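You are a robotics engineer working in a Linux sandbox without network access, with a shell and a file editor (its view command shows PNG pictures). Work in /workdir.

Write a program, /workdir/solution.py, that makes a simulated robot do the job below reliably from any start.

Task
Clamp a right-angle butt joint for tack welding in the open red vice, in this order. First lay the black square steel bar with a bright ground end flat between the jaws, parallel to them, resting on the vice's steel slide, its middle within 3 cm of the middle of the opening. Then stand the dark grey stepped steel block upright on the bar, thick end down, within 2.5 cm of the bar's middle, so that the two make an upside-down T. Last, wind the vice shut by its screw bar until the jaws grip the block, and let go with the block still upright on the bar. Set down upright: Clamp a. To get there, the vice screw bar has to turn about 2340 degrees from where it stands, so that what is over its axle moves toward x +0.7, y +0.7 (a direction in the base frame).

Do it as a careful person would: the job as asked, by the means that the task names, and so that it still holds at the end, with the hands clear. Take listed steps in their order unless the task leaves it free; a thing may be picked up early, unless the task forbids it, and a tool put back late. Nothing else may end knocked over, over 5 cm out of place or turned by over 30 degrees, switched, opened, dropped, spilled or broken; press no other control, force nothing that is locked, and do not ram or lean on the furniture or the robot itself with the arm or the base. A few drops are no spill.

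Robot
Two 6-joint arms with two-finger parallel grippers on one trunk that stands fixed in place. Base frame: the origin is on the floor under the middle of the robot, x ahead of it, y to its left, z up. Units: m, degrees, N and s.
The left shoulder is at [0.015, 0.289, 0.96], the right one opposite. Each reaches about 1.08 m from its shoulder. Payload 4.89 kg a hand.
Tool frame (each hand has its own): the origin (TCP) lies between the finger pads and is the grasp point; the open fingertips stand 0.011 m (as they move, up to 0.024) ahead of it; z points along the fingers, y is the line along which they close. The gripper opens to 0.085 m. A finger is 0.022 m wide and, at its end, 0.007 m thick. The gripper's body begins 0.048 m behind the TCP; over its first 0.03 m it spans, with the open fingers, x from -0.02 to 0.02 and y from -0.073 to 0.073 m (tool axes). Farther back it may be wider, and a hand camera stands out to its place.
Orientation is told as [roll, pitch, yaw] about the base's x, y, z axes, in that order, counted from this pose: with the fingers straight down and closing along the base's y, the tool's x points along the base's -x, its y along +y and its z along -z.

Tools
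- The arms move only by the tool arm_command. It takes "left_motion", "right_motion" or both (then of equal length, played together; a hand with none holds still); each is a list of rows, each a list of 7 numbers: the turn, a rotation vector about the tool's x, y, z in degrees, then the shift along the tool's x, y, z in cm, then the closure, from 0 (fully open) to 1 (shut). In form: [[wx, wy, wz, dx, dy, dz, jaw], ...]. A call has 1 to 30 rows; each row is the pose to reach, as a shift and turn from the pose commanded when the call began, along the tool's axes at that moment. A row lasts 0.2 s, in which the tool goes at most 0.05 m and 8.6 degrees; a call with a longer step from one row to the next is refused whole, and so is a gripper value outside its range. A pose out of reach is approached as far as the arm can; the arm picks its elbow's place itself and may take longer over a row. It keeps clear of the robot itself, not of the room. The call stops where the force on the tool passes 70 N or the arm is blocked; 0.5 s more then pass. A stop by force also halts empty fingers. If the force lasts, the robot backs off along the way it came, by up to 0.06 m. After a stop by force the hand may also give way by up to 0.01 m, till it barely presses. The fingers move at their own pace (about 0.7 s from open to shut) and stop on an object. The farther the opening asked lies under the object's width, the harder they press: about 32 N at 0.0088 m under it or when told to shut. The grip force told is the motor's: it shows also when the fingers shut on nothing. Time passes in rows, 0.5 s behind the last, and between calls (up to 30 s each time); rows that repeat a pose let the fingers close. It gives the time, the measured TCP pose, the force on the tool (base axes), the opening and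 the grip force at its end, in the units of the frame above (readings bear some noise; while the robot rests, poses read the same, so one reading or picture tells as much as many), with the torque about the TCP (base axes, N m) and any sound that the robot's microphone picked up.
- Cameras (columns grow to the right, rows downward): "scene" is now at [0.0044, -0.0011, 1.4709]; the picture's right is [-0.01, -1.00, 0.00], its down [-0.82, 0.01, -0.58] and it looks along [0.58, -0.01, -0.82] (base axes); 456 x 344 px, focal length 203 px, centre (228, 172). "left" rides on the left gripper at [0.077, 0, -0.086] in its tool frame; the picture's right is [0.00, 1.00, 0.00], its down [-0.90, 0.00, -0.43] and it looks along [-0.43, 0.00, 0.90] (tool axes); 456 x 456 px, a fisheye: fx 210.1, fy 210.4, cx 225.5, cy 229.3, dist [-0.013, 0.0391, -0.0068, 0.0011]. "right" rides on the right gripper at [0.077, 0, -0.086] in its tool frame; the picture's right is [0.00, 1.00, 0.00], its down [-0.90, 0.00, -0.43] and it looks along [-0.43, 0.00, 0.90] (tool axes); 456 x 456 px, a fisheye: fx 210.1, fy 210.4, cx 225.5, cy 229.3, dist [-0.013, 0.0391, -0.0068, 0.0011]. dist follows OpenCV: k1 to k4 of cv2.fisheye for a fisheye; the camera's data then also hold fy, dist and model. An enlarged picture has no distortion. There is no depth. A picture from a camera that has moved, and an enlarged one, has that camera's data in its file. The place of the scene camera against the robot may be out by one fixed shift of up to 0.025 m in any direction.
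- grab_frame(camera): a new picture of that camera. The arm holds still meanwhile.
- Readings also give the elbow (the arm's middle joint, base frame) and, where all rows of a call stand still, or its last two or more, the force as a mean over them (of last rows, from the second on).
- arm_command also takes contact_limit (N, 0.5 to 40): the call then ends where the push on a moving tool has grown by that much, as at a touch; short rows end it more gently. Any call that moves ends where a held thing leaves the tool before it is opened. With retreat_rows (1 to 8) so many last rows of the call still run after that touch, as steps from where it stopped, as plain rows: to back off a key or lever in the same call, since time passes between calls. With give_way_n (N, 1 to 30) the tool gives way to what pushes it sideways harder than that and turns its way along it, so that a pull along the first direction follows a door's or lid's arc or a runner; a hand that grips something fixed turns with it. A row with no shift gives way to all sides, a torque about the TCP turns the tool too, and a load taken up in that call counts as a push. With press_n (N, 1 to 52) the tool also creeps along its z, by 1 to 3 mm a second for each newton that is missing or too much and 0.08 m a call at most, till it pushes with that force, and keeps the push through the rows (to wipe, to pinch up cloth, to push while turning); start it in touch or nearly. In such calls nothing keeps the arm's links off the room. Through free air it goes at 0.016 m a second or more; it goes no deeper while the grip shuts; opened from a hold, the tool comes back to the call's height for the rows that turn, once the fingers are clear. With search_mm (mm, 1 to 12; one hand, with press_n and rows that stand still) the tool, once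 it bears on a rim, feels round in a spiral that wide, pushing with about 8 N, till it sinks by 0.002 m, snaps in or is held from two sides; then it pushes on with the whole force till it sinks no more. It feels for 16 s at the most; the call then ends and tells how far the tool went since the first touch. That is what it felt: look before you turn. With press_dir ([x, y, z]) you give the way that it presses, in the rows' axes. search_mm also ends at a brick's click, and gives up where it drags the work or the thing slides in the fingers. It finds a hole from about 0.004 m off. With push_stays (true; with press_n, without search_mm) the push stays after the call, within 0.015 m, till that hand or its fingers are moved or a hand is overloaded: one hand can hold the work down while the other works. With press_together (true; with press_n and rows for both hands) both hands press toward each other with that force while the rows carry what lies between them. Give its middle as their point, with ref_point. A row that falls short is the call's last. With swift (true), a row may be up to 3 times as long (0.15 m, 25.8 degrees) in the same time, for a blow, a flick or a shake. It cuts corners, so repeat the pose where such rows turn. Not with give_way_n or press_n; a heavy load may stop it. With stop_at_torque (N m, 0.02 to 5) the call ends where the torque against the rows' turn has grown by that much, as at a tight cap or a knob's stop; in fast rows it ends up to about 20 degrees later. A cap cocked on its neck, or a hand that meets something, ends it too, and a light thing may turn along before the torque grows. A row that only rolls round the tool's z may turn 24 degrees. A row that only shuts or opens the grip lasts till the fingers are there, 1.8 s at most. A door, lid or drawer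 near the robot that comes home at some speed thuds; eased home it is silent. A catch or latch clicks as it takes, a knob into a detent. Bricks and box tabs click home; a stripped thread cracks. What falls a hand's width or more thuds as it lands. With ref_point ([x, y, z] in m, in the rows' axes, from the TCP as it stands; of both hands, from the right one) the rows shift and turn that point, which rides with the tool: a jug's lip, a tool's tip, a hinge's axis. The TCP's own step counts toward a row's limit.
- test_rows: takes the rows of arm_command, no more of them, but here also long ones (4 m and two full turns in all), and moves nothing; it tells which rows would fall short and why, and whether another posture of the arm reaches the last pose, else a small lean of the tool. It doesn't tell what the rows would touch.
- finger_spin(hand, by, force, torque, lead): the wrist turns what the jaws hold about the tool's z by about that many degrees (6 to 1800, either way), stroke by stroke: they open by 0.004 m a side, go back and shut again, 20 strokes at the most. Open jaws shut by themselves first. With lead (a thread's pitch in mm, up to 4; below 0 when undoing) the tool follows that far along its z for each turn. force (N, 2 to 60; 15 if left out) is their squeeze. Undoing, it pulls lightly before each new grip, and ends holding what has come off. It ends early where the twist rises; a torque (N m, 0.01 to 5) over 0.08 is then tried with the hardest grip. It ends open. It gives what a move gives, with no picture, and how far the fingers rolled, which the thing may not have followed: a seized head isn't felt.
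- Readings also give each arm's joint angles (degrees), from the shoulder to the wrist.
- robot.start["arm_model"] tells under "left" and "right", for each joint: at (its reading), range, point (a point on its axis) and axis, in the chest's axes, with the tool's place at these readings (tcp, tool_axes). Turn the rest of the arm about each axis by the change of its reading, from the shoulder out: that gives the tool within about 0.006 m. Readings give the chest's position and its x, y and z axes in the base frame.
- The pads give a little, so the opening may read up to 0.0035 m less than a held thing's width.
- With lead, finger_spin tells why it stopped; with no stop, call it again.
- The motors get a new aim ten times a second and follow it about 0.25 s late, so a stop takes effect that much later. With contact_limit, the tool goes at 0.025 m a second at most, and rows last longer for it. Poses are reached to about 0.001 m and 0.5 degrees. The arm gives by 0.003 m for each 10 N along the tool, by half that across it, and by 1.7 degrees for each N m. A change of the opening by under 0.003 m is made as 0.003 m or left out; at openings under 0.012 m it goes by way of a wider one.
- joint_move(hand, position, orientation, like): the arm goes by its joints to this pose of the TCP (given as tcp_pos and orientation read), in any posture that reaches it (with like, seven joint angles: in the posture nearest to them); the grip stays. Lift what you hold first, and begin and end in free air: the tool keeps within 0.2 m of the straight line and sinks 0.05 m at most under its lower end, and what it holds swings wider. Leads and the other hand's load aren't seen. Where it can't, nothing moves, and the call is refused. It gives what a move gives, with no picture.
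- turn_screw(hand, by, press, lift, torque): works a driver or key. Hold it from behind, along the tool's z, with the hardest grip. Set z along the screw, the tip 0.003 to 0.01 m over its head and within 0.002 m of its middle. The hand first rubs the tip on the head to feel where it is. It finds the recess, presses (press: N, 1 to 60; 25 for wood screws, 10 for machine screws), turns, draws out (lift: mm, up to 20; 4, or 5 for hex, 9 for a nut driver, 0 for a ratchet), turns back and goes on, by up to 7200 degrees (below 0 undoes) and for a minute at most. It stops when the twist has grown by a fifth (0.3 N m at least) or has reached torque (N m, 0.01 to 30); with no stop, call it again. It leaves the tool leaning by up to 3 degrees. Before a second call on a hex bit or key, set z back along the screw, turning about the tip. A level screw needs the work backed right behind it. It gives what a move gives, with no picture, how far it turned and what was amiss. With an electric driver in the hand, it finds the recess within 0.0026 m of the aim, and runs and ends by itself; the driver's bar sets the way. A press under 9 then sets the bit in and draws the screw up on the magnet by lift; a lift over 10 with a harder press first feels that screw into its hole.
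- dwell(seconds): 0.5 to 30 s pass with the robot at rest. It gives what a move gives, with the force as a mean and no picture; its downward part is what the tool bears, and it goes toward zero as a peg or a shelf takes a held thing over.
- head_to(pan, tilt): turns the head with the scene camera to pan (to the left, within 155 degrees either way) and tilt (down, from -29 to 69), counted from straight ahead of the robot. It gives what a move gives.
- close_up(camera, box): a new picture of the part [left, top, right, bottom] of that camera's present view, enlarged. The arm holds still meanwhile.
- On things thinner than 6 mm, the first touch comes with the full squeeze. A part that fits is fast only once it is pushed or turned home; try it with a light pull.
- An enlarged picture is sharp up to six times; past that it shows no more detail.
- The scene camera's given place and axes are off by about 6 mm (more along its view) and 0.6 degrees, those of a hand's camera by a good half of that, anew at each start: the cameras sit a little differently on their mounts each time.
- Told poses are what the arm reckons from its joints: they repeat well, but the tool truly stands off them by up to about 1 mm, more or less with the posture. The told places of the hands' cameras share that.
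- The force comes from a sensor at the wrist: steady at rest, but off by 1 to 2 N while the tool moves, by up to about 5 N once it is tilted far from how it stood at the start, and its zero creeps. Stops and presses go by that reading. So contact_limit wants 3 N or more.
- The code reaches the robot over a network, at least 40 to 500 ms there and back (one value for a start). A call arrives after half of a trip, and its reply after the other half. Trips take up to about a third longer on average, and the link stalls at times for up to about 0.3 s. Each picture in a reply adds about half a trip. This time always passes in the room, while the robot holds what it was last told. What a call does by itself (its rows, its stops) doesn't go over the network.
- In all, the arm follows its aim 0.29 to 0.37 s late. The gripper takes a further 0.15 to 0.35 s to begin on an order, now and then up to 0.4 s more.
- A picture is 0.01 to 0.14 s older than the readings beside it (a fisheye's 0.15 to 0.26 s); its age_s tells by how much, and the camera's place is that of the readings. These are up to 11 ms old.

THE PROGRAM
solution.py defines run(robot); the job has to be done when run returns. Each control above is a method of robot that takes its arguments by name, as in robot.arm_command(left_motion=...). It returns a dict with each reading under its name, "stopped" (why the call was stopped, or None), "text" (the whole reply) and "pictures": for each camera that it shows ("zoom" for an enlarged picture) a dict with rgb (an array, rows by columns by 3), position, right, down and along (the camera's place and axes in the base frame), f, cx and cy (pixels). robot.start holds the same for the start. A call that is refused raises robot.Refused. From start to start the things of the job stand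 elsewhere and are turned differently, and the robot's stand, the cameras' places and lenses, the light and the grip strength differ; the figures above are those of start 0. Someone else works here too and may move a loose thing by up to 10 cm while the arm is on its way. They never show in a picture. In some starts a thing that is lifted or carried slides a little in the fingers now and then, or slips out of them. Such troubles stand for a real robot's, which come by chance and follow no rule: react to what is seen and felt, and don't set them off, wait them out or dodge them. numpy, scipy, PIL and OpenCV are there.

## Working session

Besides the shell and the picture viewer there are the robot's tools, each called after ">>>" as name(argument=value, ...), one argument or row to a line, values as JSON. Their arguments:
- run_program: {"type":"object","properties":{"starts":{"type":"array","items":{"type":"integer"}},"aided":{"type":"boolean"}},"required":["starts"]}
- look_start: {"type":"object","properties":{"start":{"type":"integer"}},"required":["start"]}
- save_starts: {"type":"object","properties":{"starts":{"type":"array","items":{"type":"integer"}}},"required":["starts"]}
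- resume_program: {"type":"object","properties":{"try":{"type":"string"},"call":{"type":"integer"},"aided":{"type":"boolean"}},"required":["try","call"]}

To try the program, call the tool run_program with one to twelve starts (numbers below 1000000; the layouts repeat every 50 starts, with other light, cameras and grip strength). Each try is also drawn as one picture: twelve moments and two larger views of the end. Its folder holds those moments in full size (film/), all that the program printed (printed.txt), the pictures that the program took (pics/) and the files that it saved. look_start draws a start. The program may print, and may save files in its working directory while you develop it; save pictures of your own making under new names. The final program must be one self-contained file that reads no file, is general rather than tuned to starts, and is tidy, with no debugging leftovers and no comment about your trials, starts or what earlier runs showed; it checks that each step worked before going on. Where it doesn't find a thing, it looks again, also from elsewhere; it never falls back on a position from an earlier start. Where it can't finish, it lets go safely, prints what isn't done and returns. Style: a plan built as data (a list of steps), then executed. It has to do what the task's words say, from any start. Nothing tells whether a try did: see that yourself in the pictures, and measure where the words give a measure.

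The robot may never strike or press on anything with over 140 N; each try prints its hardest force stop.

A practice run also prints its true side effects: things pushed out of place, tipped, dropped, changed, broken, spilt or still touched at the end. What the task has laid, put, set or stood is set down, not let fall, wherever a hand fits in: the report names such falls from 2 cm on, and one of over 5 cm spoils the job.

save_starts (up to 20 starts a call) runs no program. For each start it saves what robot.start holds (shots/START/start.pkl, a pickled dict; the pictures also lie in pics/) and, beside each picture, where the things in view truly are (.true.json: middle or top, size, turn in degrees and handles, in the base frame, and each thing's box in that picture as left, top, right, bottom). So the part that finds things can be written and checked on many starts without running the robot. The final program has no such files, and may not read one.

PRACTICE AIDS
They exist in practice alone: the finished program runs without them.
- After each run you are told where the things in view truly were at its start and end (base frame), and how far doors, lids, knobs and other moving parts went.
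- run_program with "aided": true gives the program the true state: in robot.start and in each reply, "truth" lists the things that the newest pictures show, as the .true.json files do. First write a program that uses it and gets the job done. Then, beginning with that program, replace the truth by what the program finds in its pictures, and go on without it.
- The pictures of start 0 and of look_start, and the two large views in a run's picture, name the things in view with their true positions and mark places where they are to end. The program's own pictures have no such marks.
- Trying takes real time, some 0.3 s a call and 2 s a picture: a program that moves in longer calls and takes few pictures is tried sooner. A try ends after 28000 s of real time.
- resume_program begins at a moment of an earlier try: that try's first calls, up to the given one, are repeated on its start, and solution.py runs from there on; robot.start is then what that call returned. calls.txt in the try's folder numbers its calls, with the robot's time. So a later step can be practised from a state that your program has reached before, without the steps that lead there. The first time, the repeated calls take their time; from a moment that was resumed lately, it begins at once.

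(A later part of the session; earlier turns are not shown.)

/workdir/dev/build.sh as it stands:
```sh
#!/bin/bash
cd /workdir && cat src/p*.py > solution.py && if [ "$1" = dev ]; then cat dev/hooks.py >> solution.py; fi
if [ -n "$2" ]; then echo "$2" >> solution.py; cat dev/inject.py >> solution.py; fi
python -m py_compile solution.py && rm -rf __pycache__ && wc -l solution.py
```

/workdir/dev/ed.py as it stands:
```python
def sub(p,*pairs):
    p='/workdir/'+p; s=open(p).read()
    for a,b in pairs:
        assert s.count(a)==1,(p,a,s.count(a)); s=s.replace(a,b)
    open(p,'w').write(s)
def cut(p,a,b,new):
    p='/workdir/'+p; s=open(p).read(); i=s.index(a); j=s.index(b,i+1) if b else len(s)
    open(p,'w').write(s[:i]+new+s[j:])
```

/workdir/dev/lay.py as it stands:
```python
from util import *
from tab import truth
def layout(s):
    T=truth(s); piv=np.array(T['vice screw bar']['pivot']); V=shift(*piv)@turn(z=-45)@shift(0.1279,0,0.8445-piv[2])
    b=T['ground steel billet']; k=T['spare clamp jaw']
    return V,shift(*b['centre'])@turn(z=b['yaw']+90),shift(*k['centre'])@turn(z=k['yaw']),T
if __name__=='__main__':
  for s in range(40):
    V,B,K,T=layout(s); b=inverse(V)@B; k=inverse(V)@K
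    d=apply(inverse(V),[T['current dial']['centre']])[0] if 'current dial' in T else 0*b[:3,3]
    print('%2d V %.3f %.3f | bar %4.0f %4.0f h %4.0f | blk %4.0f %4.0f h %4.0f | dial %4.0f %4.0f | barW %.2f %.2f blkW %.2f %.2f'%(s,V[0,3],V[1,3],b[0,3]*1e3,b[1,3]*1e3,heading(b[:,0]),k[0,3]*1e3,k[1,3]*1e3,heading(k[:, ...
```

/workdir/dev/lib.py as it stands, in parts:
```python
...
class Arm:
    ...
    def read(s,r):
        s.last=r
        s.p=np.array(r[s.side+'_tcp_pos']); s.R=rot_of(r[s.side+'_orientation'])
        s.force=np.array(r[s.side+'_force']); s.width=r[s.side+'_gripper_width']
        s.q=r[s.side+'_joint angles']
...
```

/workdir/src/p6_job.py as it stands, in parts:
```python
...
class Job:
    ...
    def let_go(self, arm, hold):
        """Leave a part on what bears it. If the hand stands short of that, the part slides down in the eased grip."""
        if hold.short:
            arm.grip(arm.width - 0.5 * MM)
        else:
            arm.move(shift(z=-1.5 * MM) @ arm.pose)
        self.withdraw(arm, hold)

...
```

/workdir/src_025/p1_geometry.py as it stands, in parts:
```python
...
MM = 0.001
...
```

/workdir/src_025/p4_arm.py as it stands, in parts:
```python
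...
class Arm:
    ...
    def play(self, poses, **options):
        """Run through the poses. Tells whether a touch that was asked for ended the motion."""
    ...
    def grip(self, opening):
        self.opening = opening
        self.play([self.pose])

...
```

```bash
cd /workdir/dev; python - <<'E'
from ed import *
import re
p='/workdir/src/p6_job.py'
s=open(p).read()
old='''            arm.grip(arm.width - 0.5 * MM)
        else:'''
new='''            arm.grip(arm.width - 1.3 * MM)
            arm.play([arm.pose] * 3)
        else:'''
assert old in s
open(p,'w').write(s.replace(old,new))
E
cd /workdir; dev/build.sh dev; nproc; cd dev; (python t6.py $(seq 0 19) > a.txt 2>&1 &) ; python t6.py $(seq 20 39) > b.txt 2>&1; sleep 20; cat a.txt b.txt | cut -c1-230
```

```text
1481 solution.py
2
0 | ASIDE bar: r h90 lean14 hold(0,33,3,t-14) via(240,30) hi-30 goal(240,30) c13 | bar: r h90 lean0 hold(0,33,2,t0) via(210,30) hi117 goal(-36,0) c-10 | block: l h-31 lean0 hold(0,36,0,t0) via(90,150) hi150 goal(-50,0) c-8 19s
1 | bar: r h90 lean0 hold(0,33,2,t0) via(210,60) hi117 goal(-36,0) c-10 | block: l h-63 lean0 hold(0,36,0,t0) via(90,150) hi150 goal(-50,0) c-6 17s
2 | ASIDE bar: r h-90 lean16 hold(0,33,6,t0) via(210,210) hi-30 goal(210,210) c-15 | bar: r h90 lean0 hold(0,33,2,t0) via(90,150) hi117 goal(-36,0) c-11 | block: l h-41 lean0 hold(0,36,0,t0) via(90,150) hi150 goal(-50,0) c-5 29s
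3 | bar: r h90 lean0 hold(0,33,2,t0) via(150,150) hi117 goal(-36,0) c-10 | block: l h-83 lean0 hold(0,36,0,t0) via(90,150) hi150 goal(-50,0) c-8 22s
4 | bar: r h-90 lean8 hold(0,33,2,t0) via(90,150) hi117 goal(-36,0) c11 | block: r h138 lean0 hold(0,36,0,t0) via(90,150) hi150 goal(-50,0) c-6 15s
5 | ASIDE bar: r h-88 lean21 hold(0,33,3,t14) via(180,240) hi-30 goal(180,240) c39 | bar: r h90 lean0 hold(0,33,2,t0) via(90,150) hi117 goal(-36,0) c-11 | block: l h88 lean0 hold(0,36,0,t0) via(90,150) hi150 goal(-50,0) c0 39s
6 | ASIDE bar: r h90 lean14 hold(0,33,3,t-14) via(240,-0) hi-30 goal(240,-0) c14 | bar: r h90 lean0 hold(0,33,2,t0) via(210,-0) hi117 goal(-36,0) c-10 | block: r h49 lean16 hold(0,36,0,t0) via(90,150) hi150 goal(-50,0) c18 26s
7 | bar: r h90 lean0 hold(0,33,2,t0) via(210,30) hi117 goal(-36,0) c-11 | block: l h-21 lean8 hold(0,36,0,t0) via(90,150) hi150 goal(-50,0) c11 12s
8 | ASIDE bar: r h88 lean21 hold(0,33,3,t14) via(240,90) hi-30 goal(240,90) c32 | bar: r h90 lean8 hold(0,33,2,t0) via(210,60) hi117 goal(-36,0) c3 | block: r h-14 lean0 hold(0,36,0,t0) via(90,150) hi150 goal(-50,0) c-13 50s
9 | bar: l h90 lean0 hold(0,33,2,t0) via(90,150) hi117 goal(-36,0) c-16 | block: l h-23 lean0 hold(0,36,0,t0) via(90,150) hi150 goal(-50,0) c-8 24s
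10 | bar: r h90 lean0 hold(0,33,2,t0) via(120,150) hi117 goal(-36,0) c-11 | block: l h60 lean0 hold(0,36,0,t0) via(90,150) hi150 goal(-50,0) c-9 30s
11 | ASIDE bar: l h-90 lean14 hold(0,33,3,t14) via(150,210) hi-147 goal(150,210) c18 | bar: l h90 lean0 hold(0,33,2,t0) via(90,150) hi117 goal(-36,0) c-13 | block: l h75 lean0 hold(0,36,0,t0) via(90,150) hi150 goal(-50,0) c-4 169s
12 | bar: r h90 lean8 hold(0,33,2,t0) via(90,150) hi117 goal(-36,0) c-1 | block: l h54 lean35 hold(0,36,0,t0) via(90,150) hi150 goal(-50,-0) c53 19s
13 | bar: r h-90 lean8 hold(0,33,2,t0) via(90,150) hi117 goal(-36,0) c21 | block: l h17 lean0 hold(0,36,0,t0) via(90,150) hi150 goal(-50,0) c-3 19s
14 | bar: l h90 lean0 hold(0,33,2,t0) via(90,150) hi117 goal(-36,0) c-15 | block: l h-53 lean0 hold(0,36,0,t0) via(90,150) hi150 goal(-50,0) c-1 17s
15 | bar: l h90 lean0 hold(0,33,2,t0) via(90,150) hi117 goal(-36,0) c-12 | block: l h16 lean0 hold(0,36,0,t0) via(90,150) hi150 goal(-50,0) c-1 21s
20 | bar: r h90 lean0 hold(0,33,2,t0) via(90,150) hi117 goal(-36,0) c-13 | block: l h37 lean0 hold(0,36,0,t0) via(90,150) hi150 goal(-50,0) c-5 12s
21 | bar: r h90 lean0 hold(0,33,2,t0) via(90,150) hi117 goal(-36,0) c-13 | block: l h67 lean0 hold(0,36,0,t0) via(90,150) hi150 goal(-50,0) c-5 17s
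22 | ASIDE bar: r h90 lean16 hold(-34,33,-5,t0) via(150,180) hi-5 goal(150,180) c71 | bar: r h-180 lean0 hold(0,33,2,t0) via(90,150) hi117 goal(-36,0) c-7 | block: l h20 lean8 hold(0,36,0,t0) via(90,150) hi150 goal(-50,0) c4 54s
23 | ASIDE bar: r h-90 lean45 hold(0,33,-5,t0) via(150,210) hi-30 goal(150,210) c48 | bar: r h90 lean0 hold(0,33,2,t0) via(90,150) hi117 goal(-36,0) c-13 | block: l h7 lean0 hold(0,36,0,t0) via(90,150) hi150 goal(-50,0) c-4 24s
24 | bar: r h90 lean0 hold(0,33,2,t0) via(90,150) hi117 goal(-36,0) c-10 | block: l h78 lean16 hold(0,36,-7,t0) via(90,150) hi150 goal(-50,0) c36 20s
25 | bar: r h90 lean8 hold(0,33,2,t0) via(180,120) hi117 goal(-36,0) c24 | block: r h144 lean0 hold(0,36,0,t0) via(90,150) hi150 goal(-50,0) c-12 22s
26 | bar: r h-90 lean8 hold(0,33,2,t0) via(90,150) hi117 goal(-36,0) c25 | block: l h62 lean0 hold(0,36,0,t0) via(90,150) hi150 goal(-50,0) c-3 15s
27 | bar: r h90 lean0 hold(0,33,2,t0) via(210,30) hi117 goal(-36,0) c-9 | ASIDE block: l h32 lean8 hold(0,30,3,t0) via(90,300) hi-30 goal(90,300) c-12 | block: l h-58 lean0 hold(0,36,0,t0) via(90,150) hi150 goal(-50,0) c-5 28s
28 | bar: r h90 lean8 hold(0,33,2,t0) via(210,-0) hi117 goal(-36,0) c33 | block: l h-19 lean0 hold(0,36,0,t0) via(90,150) hi150 goal(-50,-0) c-13 34s
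29 | bar: r h90 lean0 hold(0,33,2,t0) via(90,150) hi117 goal(-36,0) c-12 | ASIDE block: l h12 lean16 hold(0,30,3,t0) via(90,180) hi-30 goal(90,180) c7 | block: l h-78 lean0 hold(0,36,0,t0) via(90,150) hi150 goal(-50,-0) c-9 34s
30 | ASIDE bar: r h90 lean25 hold(0,33,6,t0) via(150,210) hi-30 goal(150,210) c2 | bar: r h90 lean0 hold(0,33,2,t0) via(90,150) hi117 goal(-36,0) c-13 | block: l h3 lean0 hold(0,36,0,t0) via(90,150) hi150 goal(-50,0) c-10 41s
31 | ASIDE bar: l h-90 lean16 hold(0,33,6,t0) via(120,210) hi-30 goal(120,210) c2 | bar: l h90 lean0 hold(0,33,2,t0) via(90,150) hi117 goal(-36,0) c-14 | block: l h-47 lean0 hold(0,36,0,t0) via(90,150) hi150 goal(-50,0) c-6 38s
32 | bar: l h90 lean0 hold(0,33,2,t0) via(120,210) hi117 goal(-36,0) c-3 | block: l h-68 lean0 hold(0,36,0,t0) via(90,150) hi150 goal(-50,0) c-7 22s
33 | bar: l h90 lean0 hold(0,33,2,t0) via(120,150) hi117 goal(-36,0) c-5 | block: l h-27 lean0 hold(0,36,0,t0) via(90,150) hi150 goal(-50,0) c-11 22s
34 | ASIDE bar: r h-90 lean35 hold(0,33,6,t0) via(150,210) hi-30 goal(150,210) c20 | bar: r h90 lean0 hold(0,33,2,t0) via(90,150) hi117 goal(-36,0) c-13 | block: l h67 lean0 hold(0,36,0,t0) via(90,150) hi150 goal(-50,0) c-0 37s
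35 | bar: l h90 lean0 hold(0,33,2,t0) via(90,150) hi117 goal(-36,0) c-6 | block: l h-21 lean16 hold(0,36,0,t0) via(90,150) hi150 goal(-50,0) c29 12s
36 | bar: r h90 lean0 hold(0,33,2,t0) via(210,30) hi117 goal(-36,0) c-10 | block: r h-68 lean8 hold(0,36,0,t0) via(90,150) hi150 goal(-50,0) c7 29s
37 | bar: r h90 lean0 hold(0,33,2,t0) via(210,30) hi117 goal(-36,0) c-11 | block: l h129 lean0 hold(0,36,0,t0) via(90,150) hi150 goal(-50,0) c6 17s
38 | ASIDE bar: r h90 lean53 hold(0,33,-5,t0) via(210,0) hi-30 goal(210,0) c103 | bar: r h90 lean0 hold(0,33,2,t0) via(210,0) hi117 goal(-36,0) c-11 | block: l h65 lean0 hold(0,36,0,t0) via(90,150) hi150 goal(-50,0) c-10 32s
39 | bar: r h90 lean0 hold(0,33,2,t0) via(90,150) hi117 goal(-36,0) c-9 | block: l h-4 lean8 hold(0,36,0,t0) via(90,150) hi150 goal(-50,0) c8 17s
```

```bash
cd /workdir/dev; sleep 60; tail -4 a.txt | cut -c1-230; pgrep -fa t6.py
```

```text
16 | bar: r h90 lean0 hold(0,33,2,t0) via(90,150) hi117 goal(-36,0) c-12 | ASIDE block: l h49 lean8 hold(0,30,3,t0) via(90,210) hi-30 goal(90,210) c-5 | block: l h-41 lean0 hold(0,36,0,t0) via(90,150) hi150 goal(-50,0) c-10 26s
17 | bar: r h90 lean0 hold(0,33,2,t0) via(210,-0) hi117 goal(-36,0) c14 | block: l h23 lean0 hold(0,36,0,t0) via(90,150) hi150 goal(-50,0) c-5 15s
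18 | bar: r h90 lean0 hold(0,33,2,t0) via(90,150) hi117 goal(-36,0) c-15 | block: l h14 lean16 hold(0,36,0,t0) via(90,150) hi150 goal(-50,0) c23 21s
19 | bar: r h90 lean0 hold(0,33,2,t0) via(210,0) hi117 goal(-36,0) c-10 | block: l h84 lean0 hold(0,36,0,t0) via(90,150) hi150 goal(-50,0) c-8 17s
```

>>> run_program(
  starts=[111,112,113,114,115,116,117,118,119,120,121,123],
)

```text
start 111: the program ran to its end; ended at 912 s after 372 calls; force stops 0; side effects: none; picture: runs/027_start111/film.png
truly, at the start (base frame, m): ground steel billet middle [0.935, 0.057, 0.736], turned -45.0 degrees; vice jaw middle [0.509, -0.042, 0.79], slid to 0.07 (shut 0.0, open 0.08); spare clamp jaw middle [0.846, 0.062, 0.763], turned 30.0 degrees; vice screw bar middle [0.456, 0.011, 0.766], turned to 4200.0 degrees (shut 0.0, open 200.0); current dial middle [0.811, -0.372, 0.83], turned to 0.0 degrees (shut 0.0, open 180.0); welder power switch middle [0.881, -0.301, 0.83], turned to 0.0 degrees (shut 0.0, open 90.0)
truly, at the end (base frame, m): ground steel billet middle [0.551, -0.082, 0.798], turned -45.0 degrees; vice jaw middle [0.537, -0.071, 0.79], slid to 0.0295 (shut 0.0, open 0.08); spare clamp jaw middle [0.547, -0.08, 0.858], turned -45.0 degrees; vice screw bar middle [0.485, -0.018, 0.766], turned to 1770.8 degrees (shut 0.0, open 200.0)
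truly, parts that move: vice jaw slides from 0 (shut) to 80 (open) mm: 70 at the start, 29.5 to 70 on the way, 29.5 at the end; vice screw bar turns from 0 (shut) to 200 (open) degrees: 4200 at the start, 1770.8 to 4200 on the way, 1770.8 at the end; current dial turns from 0 (shut) to 180 (open) degrees: 0 at the start, 0 to 0 on the way, 0 at the end; welder power switch turns from 0 (shut) to 90 (open) degrees: 0 at the start, 0 to 0 on the way, 0 at the end; welding tool arm slides from 0 (shut) to 68 (open) mm: -0 at the start, -0 to -0 on the way, -0 at the end; welding arm outer link turns from 0 (shut) to -200 (open) degrees: 0 at the start, 0 to 0 on the way, 0 at the end; torch trigger slides from 0 (shut) to 6 (open) mm: -0 at the start, -0 to -0 on the way, -0 at the end
  the fingers did not close squarely on the bar
  the fingers did not close squarely on the bar
  stopped in row 8 (left hand): the held thing left the tool; the commanded pose is now the measured one
The joint is clamped.

start 112: the program ran to its end; ended at 460 s after 200 calls; force stops 0; side effects: none; picture: runs/027_start112/film.png
truly, at the start (base frame, m): ground steel billet middle [0.885, -0.014, 0.736], turned -45.0 degrees; vice jaw middle [0.58, -0.042, 0.79], slid to 0.07 (shut 0.0, open 0.08); spare clamp jaw middle [1.033, 0.127, 0.763], turned 9.0 degrees; vice screw bar middle [0.527, 0.011, 0.766], turned to 4200.0 degrees (shut 0.0, open 200.0); current dial middle [0.881, -0.372, 0.83], turned to 0.0 degrees (shut 0.0, open 180.0); welder power switch middle [0.952, -0.301, 0.83], turned to 0.0 degrees (shut 0.0, open 90.0)
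truly, at the end (base frame, m): ground steel billet middle [0.618, -0.081, 0.798], turned -45.0 degrees; vice jaw middle [0.608, -0.071, 0.79], slid to 0.0295 (shut 0.0, open 0.08); spare clamp jaw middle [0.618, -0.079, 0.858], turned -45.0 degrees; vice screw bar middle [0.555, -0.018, 0.766], turned to 1770.9 degrees (shut 0.0, open 200.0)
truly, parts that move: vice jaw slides from 0 (shut) to 80 (open) mm: 70 at the start, 29.5 to 70 on the way, 29.5 at the end; vice screw bar turns from 0 (shut) to 200 (open) degrees: 4200 at the start, 1770.9 to 4200 on the way, 1770.9 at the end; current dial turns from 0 (shut) to 180 (open) degrees: 0 at the start, 0 to 0 on the way, 0 at the end; welder power switch turns from 0 (shut) to 90 (open) degrees: 0 at the start, 0 to 0 on the way, 0 at the end; welding tool arm slides from 0 (shut) to 68 (open) mm: -0 at the start, -0 to -0 on the way, -0 at the end; welding arm outer link turns from 0 (shut) to -200 (open) degrees: 0 at the start, 0 to 0 on the way, 0 at the end; torch trigger slides from 0 (shut) to 6 (open) mm: -0 at the start, -0 to -0 on the way, -0 at the end
The joint is clamped.

start 113: the program ran to its end; ended at 587 s after 269 calls; force stops 0; side effects: none; picture: runs/027_start113/film.png
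truly, at the start (base frame, m): ground steel billet middle [0.932, -0.088, 0.736], turned -45.0 degrees; vice jaw middle [0.544, -0.077, 0.79], slid to 0.07 (shut 0.0, open 0.08); spare clamp jaw middle [0.904, 0.158, 0.763], turned -28.0 degrees; vice screw bar middle [0.491, -0.025, 0.766], turned to 4200.0 degrees (shut 0.0, open 200.0); current dial middle [0.846, -0.407, 0.83], turned to 0.0 degrees (shut 0.0, open 180.0); welder power switch middle [0.916, -0.337, 0.83], turned to 0.0 degrees (shut 0.0, open 90.0)
truly, at the end (base frame, m): ground steel billet middle [0.585, -0.117, 0.798], turned -45.0 degrees; vice jaw middle [0.573, -0.106, 0.79], slid to 0.0296 (shut 0.0, open 0.08); spare clamp jaw middle [0.582, -0.115, 0.858], turned -45.0 degrees; vice screw bar middle [0.52, -0.053, 0.766], turned to 1773.0 degrees (shut 0.0, open 200.0)
truly, parts that move: vice jaw slides from 0 (shut) to 80 (open) mm: 70 at the start, 29.6 to 70 on the way, 29.6 at the end; vice screw bar turns from 0 (shut) to 200 (open) degrees: 4200 at the start, 1773 to 4200 on the way, 1773 at the end; current dial turns from 0 (shut) to 180 (open) degrees: 0 at the start, 0 to 0 on the way, 0 at the end; welder power switch turns from 0 (shut) to 90 (open) degrees: 0 at the start, 0 to 0 on the way, 0 at the end; welding tool arm slides from 0 (shut) to 68 (open) mm: -0 at the start, -0 to -0 on the way, -0 at the end; welding arm outer link turns from 0 (shut) to -200 (open) degrees: 0 at the start, 0 to 0 on the way, 0 at the end; torch trigger slides from 0 (shut) to 6 (open) mm: -0 at the start, -0 to -0 on the way, -0 at the end
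  the bar is not where it was seen
The joint is clamped.

start 114: the program ran to its end; ended at 430 s after 198 calls; force stops 0; side effects: none; picture: runs/027_start114/film.png
truly, at the start (base frame, m): ground steel billet middle [0.782, -0.058, 0.736], turned -45.0 degrees; vice jaw middle [0.544, -0.077, 0.79], slid to 0.07 (shut 0.0, open 0.08); spare clamp jaw middle [0.887, 0.142, 0.763], turned 82.0 degrees; vice screw bar middle [0.491, -0.025, 0.766], turned to 4200.0 degrees (shut 0.0, open 200.0); current dial middle [0.846, -0.407, 0.83], turned to 0.0 degrees (shut 0.0, open 180.0); welder power switch middle [0.916, -0.337, 0.83], turned to 0.0 degrees (shut 0.0, open 90.0)
truly, at the end (base frame, m): ground steel billet middle [0.586, -0.119, 0.798], turned -45.0 degrees; vice jaw middle [0.573, -0.106, 0.79], slid to 0.0295 (shut 0.0, open 0.08); spare clamp jaw middle [0.582, -0.115, 0.858], turned 135.0 degrees; vice screw bar middle [0.52, -0.053, 0.766], turned to 1772.1 degrees (shut 0.0, open 200.0)
truly, parts that move: vice jaw slides from 0 (shut) to 80 (open) mm: 70 at the start, 29.5 to 70 on the way, 29.5 at the end; vice screw bar turns from 0 (shut) to 200 (open) degrees: 4200 at the start, 1772.1 to 4200 on the way, 1772.1 at the end; current dial turns from 0 (shut) to 180 (open) degrees: 0 at the start, 0 to 0 on the way, 0 at the end; welder power switch turns from 0 (shut) to 90 (open) degrees: 0 at the start, 0 to 0 on the way, 0 at the end; welding tool arm slides from 0 (shut) to 68 (open) mm: -0 at the start, -0 to -0 on the way, -0 at the end; welding arm outer link turns from 0 (shut) to -200 (open) degrees: 0 at the start, 0 to 0 on the way, 0 at the end; torch trigger slides from 0 (shut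) to 6 (open) mm: -0 at the start, -0 to -0 on the way, -0 at the end
The joint is clamped.

start 115: the program ran to its end; ended at 1928 s after 988 calls; force stops 0; side effects: none; picture: runs/027_start115/film.png
truly, at the start (base frame, m): ground steel billet middle [0.801, -0.076, 0.736], turned -45.0 degrees; vice jaw middle [0.473, -0.077, 0.79], slid to 0.07 (shut 0.0, open 0.08); spare clamp jaw middle [0.913, 0.156, 0.763], turned -29.0 degrees; vice screw bar middle [0.421, -0.025, 0.766], turned to 4200.0 degrees (shut 0.0, open 200.0); current dial middle [0.775, -0.407, 0.83], turned to 0.0 degrees (shut 0.0, open 180.0); welder power switch middle [0.846, -0.336, 0.83], turned to 0.0 degrees (shut 0.0, open 90.0); hand welding shield middle [0.955, -0.53, 1.039], turned -135.0 degrees; welding tool arm middle [1.075, -0.198, 1.009], slid to -0.0 (shut 0.0, open 0.068)
truly, at the end (base frame, m): ground steel billet middle [0.513, -0.118, 0.798], turned 136.0 degrees; vice jaw middle [0.502, -0.106, 0.79], slid to 0.0295 (shut 0.0, open 0.08); spare clamp jaw middle [0.511, -0.115, 0.858], turned -45.0 degrees; vice screw bar middle [0.449, -0.053, 0.766], turned to 1770.6 degrees (shut 0.0, open 200.0)
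truly, parts that move: vice jaw slides from 0 (shut) to 80 (open) mm: 70 at the start, 29.5 to 70 on the way, 29.5 at the end; vice screw bar turns from 0 (shut) to 200 (open) degrees: 4200 at the start, 1770.6 to 4200 on the way, 1770.6 at the end; current dial turns from 0 (shut) to 180 (open) degrees: 0 at the start, 0 to 0 on the way, 0 at the end; welder power switch turns from 0 (shut) to 90 (open) degrees: 0 at the start, 0 to 0 on the way, 0 at the end; welding tool arm slides from 0 (shut) to 68 (open) mm: -0 at the start, -0 to -0 on the way, -0 at the end; welding arm outer link turns from 0 (shut) to -200 (open) degrees: 0 at the start, 0 to 0 on the way, 0 at the end; torch trigger slides from 0 (shut) to 6 (open) mm: -0 at the start, -0 to -0 on the way, -0 at the end
  stopped in row 5 (left hand): the held thing left the tool; the commanded pose is now the measured one
  the bar lies with another side up than before
  the left hand fell short of its goal
  the bar lies with another side up than before
  stopped in row 16 (right hand): the held thing left the tool; the commanded pose is now the measured one
  the bar lies with another side up than before
  the bar lies with another side up than before
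  stopped in row 5 (right hand): the held thing left the tool; the commanded pose is now the measured one
  stopped in row 9 (right hand): the held thing left the tool; the commanded pose is now the measured one
  stopped in row 8 (right hand): the held thing left the tool; the commanded pose is now the measured one
  the bar lies with another side up than before
  stopped in row 16 (right hand): the held thing left the tool; the commanded pose is now the measured one
  stopped in row 11 (right hand): the held thing left the tool; the commanded pose is now the measured one
  stopped in row 4 (right hand): the held thing left the tool; the commanded pose is now the measured one
The joint is clamped.

start 116: the program ran to its end; ended at 510 s after 200 calls; force stops 0; side effects: none; picture: runs/027_start116/film.png
truly, at the start (base frame, m): ground steel billet middle [0.781, -0.185, 0.736], turned -45.0 degrees; vice jaw middle [0.544, -0.077, 0.79], slid to 0.07 (shut 0.0, open 0.08); spare clamp jaw middle [0.97, 0.187, 0.763], turned -86.0 degrees; vice screw bar middle [0.491, -0.025, 0.766], turned to 4200.0 degrees (shut 0.0, open 200.0); current dial middle [0.846, -0.407, 0.83], turned to 0.0 degrees (shut 0.0, open 180.0); welder power switch middle [0.916, -0.336, 0.83], turned to 0.0 degrees (shut 0.0, open 90.0); hand welding shield middle [1.025, -0.53, 1.039], turned -135.0 degrees
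truly, at the end (base frame, m): ground steel billet middle [0.585, -0.118, 0.798], turned -45.0 degrees; vice jaw middle [0.573, -0.106, 0.79], slid to 0.0295 (shut 0.0, open 0.08); spare clamp jaw middle [0.583, -0.115, 0.858], turned -45.0 degrees; vice screw bar middle [0.52, -0.053, 0.766], turned to 1772.1 degrees (shut 0.0, open 200.0)
truly, parts that move: vice jaw slides from 0 (shut) to 80 (open) mm: 70 at the start, 29.5 to 70 on the way, 29.5 at the end; vice screw bar turns from 0 (shut) to 200 (open) degrees: 4200 at the start, 1772.1 to 4200 on the way, 1772.1 at the end; current dial turns from 0 (shut) to 180 (open) degrees: 0 at the start, 0 to 0 on the way, 0 at the end; welder power switch turns from 0 (shut) to 90 (open) degrees: 0 at the start, 0 to 0 on the way, 0 at the end; welding tool arm slides from 0 (shut) to 68 (open) mm: -0 at the start, -0 to -0 on the way, -0 at the end; welding arm outer link turns from 0 (shut) to -200 (open) degrees: 0 at the start, 0 to 0 on the way, 0 at the end; torch trigger slides from 0 (shut) to 6 (open) mm: -0 at the start, -0 to -0 on the way, -0 at the end
The joint is clamped.

start 117: the program ran to its end; ended at 421 s after 200 calls; force stops 0; side effects: none; picture: runs/027_start117/film.png
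truly, at the start (base frame, m): ground steel billet middle [0.734, -0.227, 0.736], turned -45.0 degrees; vice jaw middle [0.544, -0.077, 0.79], slid to 0.07 (shut 0.0, open 0.08); spare clamp jaw middle [0.872, 0.122, 0.763], turned -22.0 degrees; vice screw bar middle [0.491, -0.025, 0.766], turned to 4200.0 degrees (shut 0.0, open 200.0)
truly, at the end (base frame, m): ground steel billet middle [0.585, -0.118, 0.798], turned -45.0 degrees; vice jaw middle [0.573, -0.106, 0.79], slid to 0.0295 (shut 0.0, open 0.08); spare clamp jaw middle [0.582, -0.116, 0.858], turned -45.0 degrees; vice screw bar middle [0.52, -0.053, 0.766], turned to 1772.4 degrees (shut 0.0, open 200.0)
truly, parts that move: vice jaw slides from 0 (shut) to 80 (open) mm: 70 at the start, 29.5 to 70 on the way, 29.5 at the end; vice screw bar turns from 0 (shut) to 200 (open) degrees: 4200 at the start, 1772.4 to 4200 on the way, 1772.4 at the end; current dial turns from 0 (shut) to 180 (open) degrees: 0 at the start, 0 to 0 on the way, 0 at the end; welder power switch turns from 0 (shut) to 90 (open) degrees: 0 at the start, 0 to 0 on the way, 0 at the end; welding tool arm slides from 0 (shut) to 68 (open) mm: -0 at the start, -0 to -0 on the way, -0 at the end; welding arm outer link turns from 0 (shut) to -200 (open) degrees: 0 at the start, 0 to 0 on the way, 0 at the end; torch trigger slides from 0 (shut) to 6 (open) mm: -0 at the start, -0 to -0 on the way, -0 at the end
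The joint is clamped.

start 118: the program ran to its end; ended at 440 s after 200 calls; force stops 0; side effects: none; picture: runs/027_start118/film.png
truly, at the start (base frame, m): ground steel billet middle [0.876, -0.072, 0.736], turned -45.0 degrees; vice jaw middle [0.615, -0.077, 0.79], slid to 0.07 (shut 0.0, open 0.08); spare clamp jaw middle [1.018, 0.193, 0.763], turned 149.0 degrees; vice screw bar middle [0.562, -0.025, 0.766], turned to 4200.0 degrees (shut 0.0, open 200.0); current dial middle [0.917, -0.407, 0.83], turned to 0.0 degrees (shut 0.0, open 180.0); welder power switch middle [0.987, -0.337, 0.83], turned to 0.0 degrees (shut 0.0, open 90.0); hand welding shield middle [1.096, -0.53, 1.039], turned -135.0 degrees
truly, at the end (base frame, m): ground steel billet middle [0.657, -0.118, 0.798], turned -46.0 degrees; vice jaw middle [0.644, -0.106, 0.79], slid to 0.0295 (shut 0.0, open 0.08); spare clamp jaw middle [0.653, -0.115, 0.858], turned 135.0 degrees; vice screw bar middle [0.591, -0.053, 0.766], turned to 1770.8 degrees (shut 0.0, open 200.0)
truly, parts that move: vice jaw slides from 0 (shut) to 80 (open) mm: 70 at the start, 29.5 to 70 on the way, 29.5 at the end; vice screw bar turns from 0 (shut) to 200 (open) degrees: 4200 at the start, 1770.8 to 4200 on the way, 1770.8 at the end; current dial turns from 0 (shut) to 180 (open) degrees: 0 at the start, 0 to 0 on the way, 0 at the end; welder power switch turns from 0 (shut) to 90 (open) degrees: 0 at the start, 0 to 0 on the way, 0 at the end; welding tool arm slides from 0 (shut) to 68 (open) mm: -0 at the start, -0 to -0 on the way, -0 at the end; welding arm outer link turns from 0 (shut) to -200 (open) degrees: 0 at the start, 0 to 0 on the way, 0 at the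 end; torch trigger slides from 0 (shut) to 6 (open) mm: -0 at the start, -0 to -0 on the way, -0 at the end
The joint is clamped.

start 119: the program ran to its end; ended at 454 s after 201 calls; force stops 0; side effects: none; picture: runs/027_start119/film.png
truly, at the start (base frame, m): ground steel billet middle [0.689, -0.282, 0.736], turned -45.0 degrees; vice jaw middle [0.509, -0.042, 0.79], slid to 0.07 (shut 0.0, open 0.08); spare clamp jaw middle [0.708, -0.002, 0.763], turned -141.0 degrees; vice screw bar middle [0.456, 0.011, 0.766], turned to 4200.0 degrees (shut 0.0, open 200.0); current dial middle [0.811, -0.372, 0.83], turned to 0.0 degrees (shut 0.0, open 180.0); welder power switch middle [0.881, -0.301, 0.83], turned to 0.0 degrees (shut 0.0, open 90.0)
truly, at the end (base frame, m): ground steel billet middle [0.549, -0.082, 0.798], turned -46.0 degrees; vice jaw middle [0.537, -0.071, 0.79], slid to 0.0295 (shut 0.0, open 0.08); spare clamp jaw middle [0.547, -0.079, 0.858], turned 135.0 degrees; vice screw bar middle [0.485, -0.018, 0.766], turned to 1770.0 degrees (shut 0.0, open 200.0)
truly, parts that move: vice jaw slides from 0 (shut) to 80 (open) mm: 70 at the start, 29.5 to 70 on the way, 29.5 at the end; vice screw bar turns from 0 (shut) to 200 (open) degrees: 4200 at the start, 1770 to 4200 on the way, 1770 at the end; current dial turns from 0 (shut) to 180 (open) degrees: 0 at the start, 0 to 0 on the way, 0 at the end; welder power switch turns from 0 (shut) to 90 (open) degrees: 0 at the start, 0 to 0 on the way, 0 at the end; welding tool arm slides from 0 (shut) to 68 (open) mm: -0 at the start, -0 to -0 on the way, -0 at the end; welding arm outer link turns from 0 (shut) to -200 (open) degrees: 0 at the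 start, 0 to 0 on the way, 0 at the end; torch trigger slides from 0 (shut) to 6 (open) mm: -0 at the start, -0 to -0 on the way, -0 at the end
The joint is clamped.

start 120: the program ran to its end; ended at 615 s after 299 calls; force stops 0; side effects: none; picture: runs/027_start120/film.png
truly, at the start (base frame, m): ground steel billet middle [0.776, -0.159, 0.736], turned -45.0 degrees; vice jaw middle [0.544, -0.077, 0.79], slid to 0.07 (shut 0.0, open 0.08); spare clamp jaw middle [0.86, 0.082, 0.763], turned 172.0 degrees; vice screw bar middle [0.491, -0.025, 0.766], turned to 4200.0 degrees (shut 0.0, open 200.0); current dial middle [0.846, -0.407, 0.83], turned to 0.0 degrees (shut 0.0, open 180.0); welder power switch middle [0.916, -0.336, 0.83], turned to 0.0 degrees (shut 0.0, open 90.0)
truly, at the end (base frame, m): ground steel billet middle [0.586, -0.121, 0.798], turned -46.0 degrees; vice jaw middle [0.573, -0.106, 0.79], slid to 0.0295 (shut 0.0, open 0.08); spare clamp jaw middle [0.581, -0.116, 0.858], turned 135.0 degrees; vice screw bar middle [0.52, -0.053, 0.766], turned to 1770.0 degrees (shut 0.0, open 200.0)
truly, parts that move: vice jaw slides from 0 (shut) to 80 (open) mm: 70 at the start, 29.5 to 70 on the way, 29.5 at the end; vice screw bar turns from 0 (shut) to 200 (open) degrees: 4200 at the start, 1770 to 4200 on the way, 1770 at the end; current dial turns from 0 (shut) to 180 (open) degrees: 0 at the start, 0 to 0 on the way, 0 at the end; welder power switch turns from 0 (shut) to 90 (open) degrees: 0 at the start, 0 to 0 on the way, 0 at the end; welding tool arm slides from 0 (shut) to 68 (open) mm: -0 at the start, -0 to -0 on the way, -0 at the end; welding arm outer link turns from 0 (shut) to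 -200 (open) degrees: 0 at the start, 0 to 0 on the way, 0 at the end; torch trigger slides from 0 (shut) to 6 (open) mm: -0 at the start, -0 to -0 on the way, -0 at the end
  stopped in row 7 (right hand): the held thing left the tool; the commanded pose is now the measured one
  stopped in row 4 (left hand): the held thing left the tool; the commanded pose is now the measured one
The joint is clamped.

start 121: the program ran to its end; ended at 1017 s after 435 calls; force stops 0; side effects: none; picture: runs/027_start121/film.png
truly, at the start (base frame, m): ground steel billet middle [0.823, -0.127, 0.736], turned -45.0 degrees; vice jaw middle [0.544, -0.077, 0.79], slid to 0.07 (shut 0.0, open 0.08); spare clamp jaw middle [0.869, 0.031, 0.763], turned -158.0 degrees; vice screw bar middle [0.491, -0.025, 0.766], turned to 4200.0 degrees (shut 0.0, open 200.0); current dial middle [0.846, -0.407, 0.83], turned to 0.0 degrees (shut 0.0, open 180.0); welder power switch middle [0.916, -0.336, 0.83], turned to 0.0 degrees (shut 0.0, open 90.0)
truly, at the end (base frame, m): ground steel billet middle [0.586, -0.12, 0.798], turned -45.0 degrees; vice jaw middle [0.573, -0.106, 0.79], slid to 0.0295 (shut 0.0, open 0.08); spare clamp jaw middle [0.583, -0.114, 0.858], turned 135.0 degrees; vice screw bar middle [0.52, -0.053, 0.766], turned to 1771.4 degrees (shut 0.0, open 200.0)
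truly, parts that move: vice jaw slides from 0 (shut) to 80 (open) mm: 70 at the start, 29.5 to 70 on the way, 29.5 at the end; vice screw bar turns from 0 (shut) to 200 (open) degrees: 4200 at the start, 1771.4 to 4200 on the way, 1771.4 at the end; current dial turns from 0 (shut) to 180 (open) degrees: 0 at the start, 0 to 0 on the way, 0 at the end; welder power switch turns from 0 (shut) to 90 (open) degrees: 0 at the start, 0 to 0 on the way, 0 at the end; welding tool arm slides from 0 (shut) to 68 (open) mm: -0 at the start, -0 to -0 on the way, -0 at the end; welding arm outer link turns from 0 (shut) to -200 (open) degrees: 0 at the start, 0 to 0 on the way, 0 at the end; torch trigger slides from 0 (shut) to 6 (open) mm: -0 at the start, -0 to -0 on the way, -0 at the end
  stopped in row 10 (right hand): the held thing left the tool; the commanded pose is now the measured one
  stopped in row 5 (left hand): the held thing left the tool; the commanded pose is now the measured one
The joint is clamped.

start 123: the program ran to its end; ended at 2752 s after 1251 calls; force stops 0; side effects: none; picture: runs/027_start123/film.png
truly, at the start (base frame, m): ground steel billet middle [1.008, 0.07, 0.736], turned -45.0 degrees; vice jaw middle [0.544, -0.077, 0.79], slid to 0.07 (shut 0.0, open 0.08); spare clamp jaw middle [0.883, 0.149, 0.763], turned 142.0 degrees; vice screw bar middle [0.491, -0.025, 0.766], turned to 4200.0 degrees (shut 0.0, open 200.0); current dial middle [0.846, -0.407, 0.83], turned to 0.0 degrees (shut 0.0, open 180.0); welder power switch middle [0.916, -0.337, 0.83], turned to 0.0 degrees (shut 0.0, open 90.0)
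truly, at the end (base frame, m): ground steel billet middle [0.586, -0.118, 0.798], turned 136.0 degrees; vice jaw middle [0.573, -0.106, 0.79], slid to 0.0295 (shut 0.0, open 0.08); spare clamp jaw middle [0.583, -0.114, 0.858], turned -45.0 degrees; vice screw bar middle [0.52, -0.053, 0.766], turned to 1771.5 degrees (shut 0.0, open 200.0)
truly, parts that move: vice jaw slides from 0 (shut) to 80 (open) mm: 70 at the start, 29.5 to 70 on the way, 29.5 at the end; vice screw bar turns from 0 (shut) to 200 (open) degrees: 4200 at the start, 1771.5 to 4200 on the way, 1771.5 at the end; current dial turns from 0 (shut) to 180 (open) degrees: 0 at the start, 0 to 0 on the way, 0 at the end; welder power switch turns from 0 (shut) to 90 (open) degrees: 0 at the start, 0 to 0 on the way, 0 at the end; welding tool arm slides from 0 (shut) to 68 (open) mm: -0 at the start, -0 to -0 on the way, -0 at the end; welding arm outer link turns from 0 (shut) to -200 (open) degrees: 0 at the start, 0 to 0 on the way, 0 at the end; torch trigger slides from 0 (shut) to 6 (open) mm: -0 at the start, -0 to -0 on the way, -0 at the end
  stopped in row 13 (right hand): the held thing left the tool; the commanded pose is now the measured one
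  stopped in row 7 (right hand): the held thing left the tool; the commanded pose is now the measured one
  the bar lies with another side up than before
  the bar lies with another side up than before
  stopped in row 5 (right hand): the held thing left the tool; the commanded pose is now the measured one
  the bar is not where it was seen
  the bar lies with another side up than before
  stopped in row 5 (right hand): the held thing left the tool; the commanded pose is now the measured one
  the bar lies with another side up than before
  stopped in row 5 (right hand): the held thing left the tool; the commanded pose is now the measured one
  the bar lies with another side up than before
  the bar lies with another side up than before
  the bar lies with another side up than before
  the bar lies with another side up than before
  the bar lies with another side up than before
  stopped in row 8 (right hand): the held thing left the tool; the commanded pose is now the measured one
  the fingers did not close squarely on the block
The joint is clamped.
```

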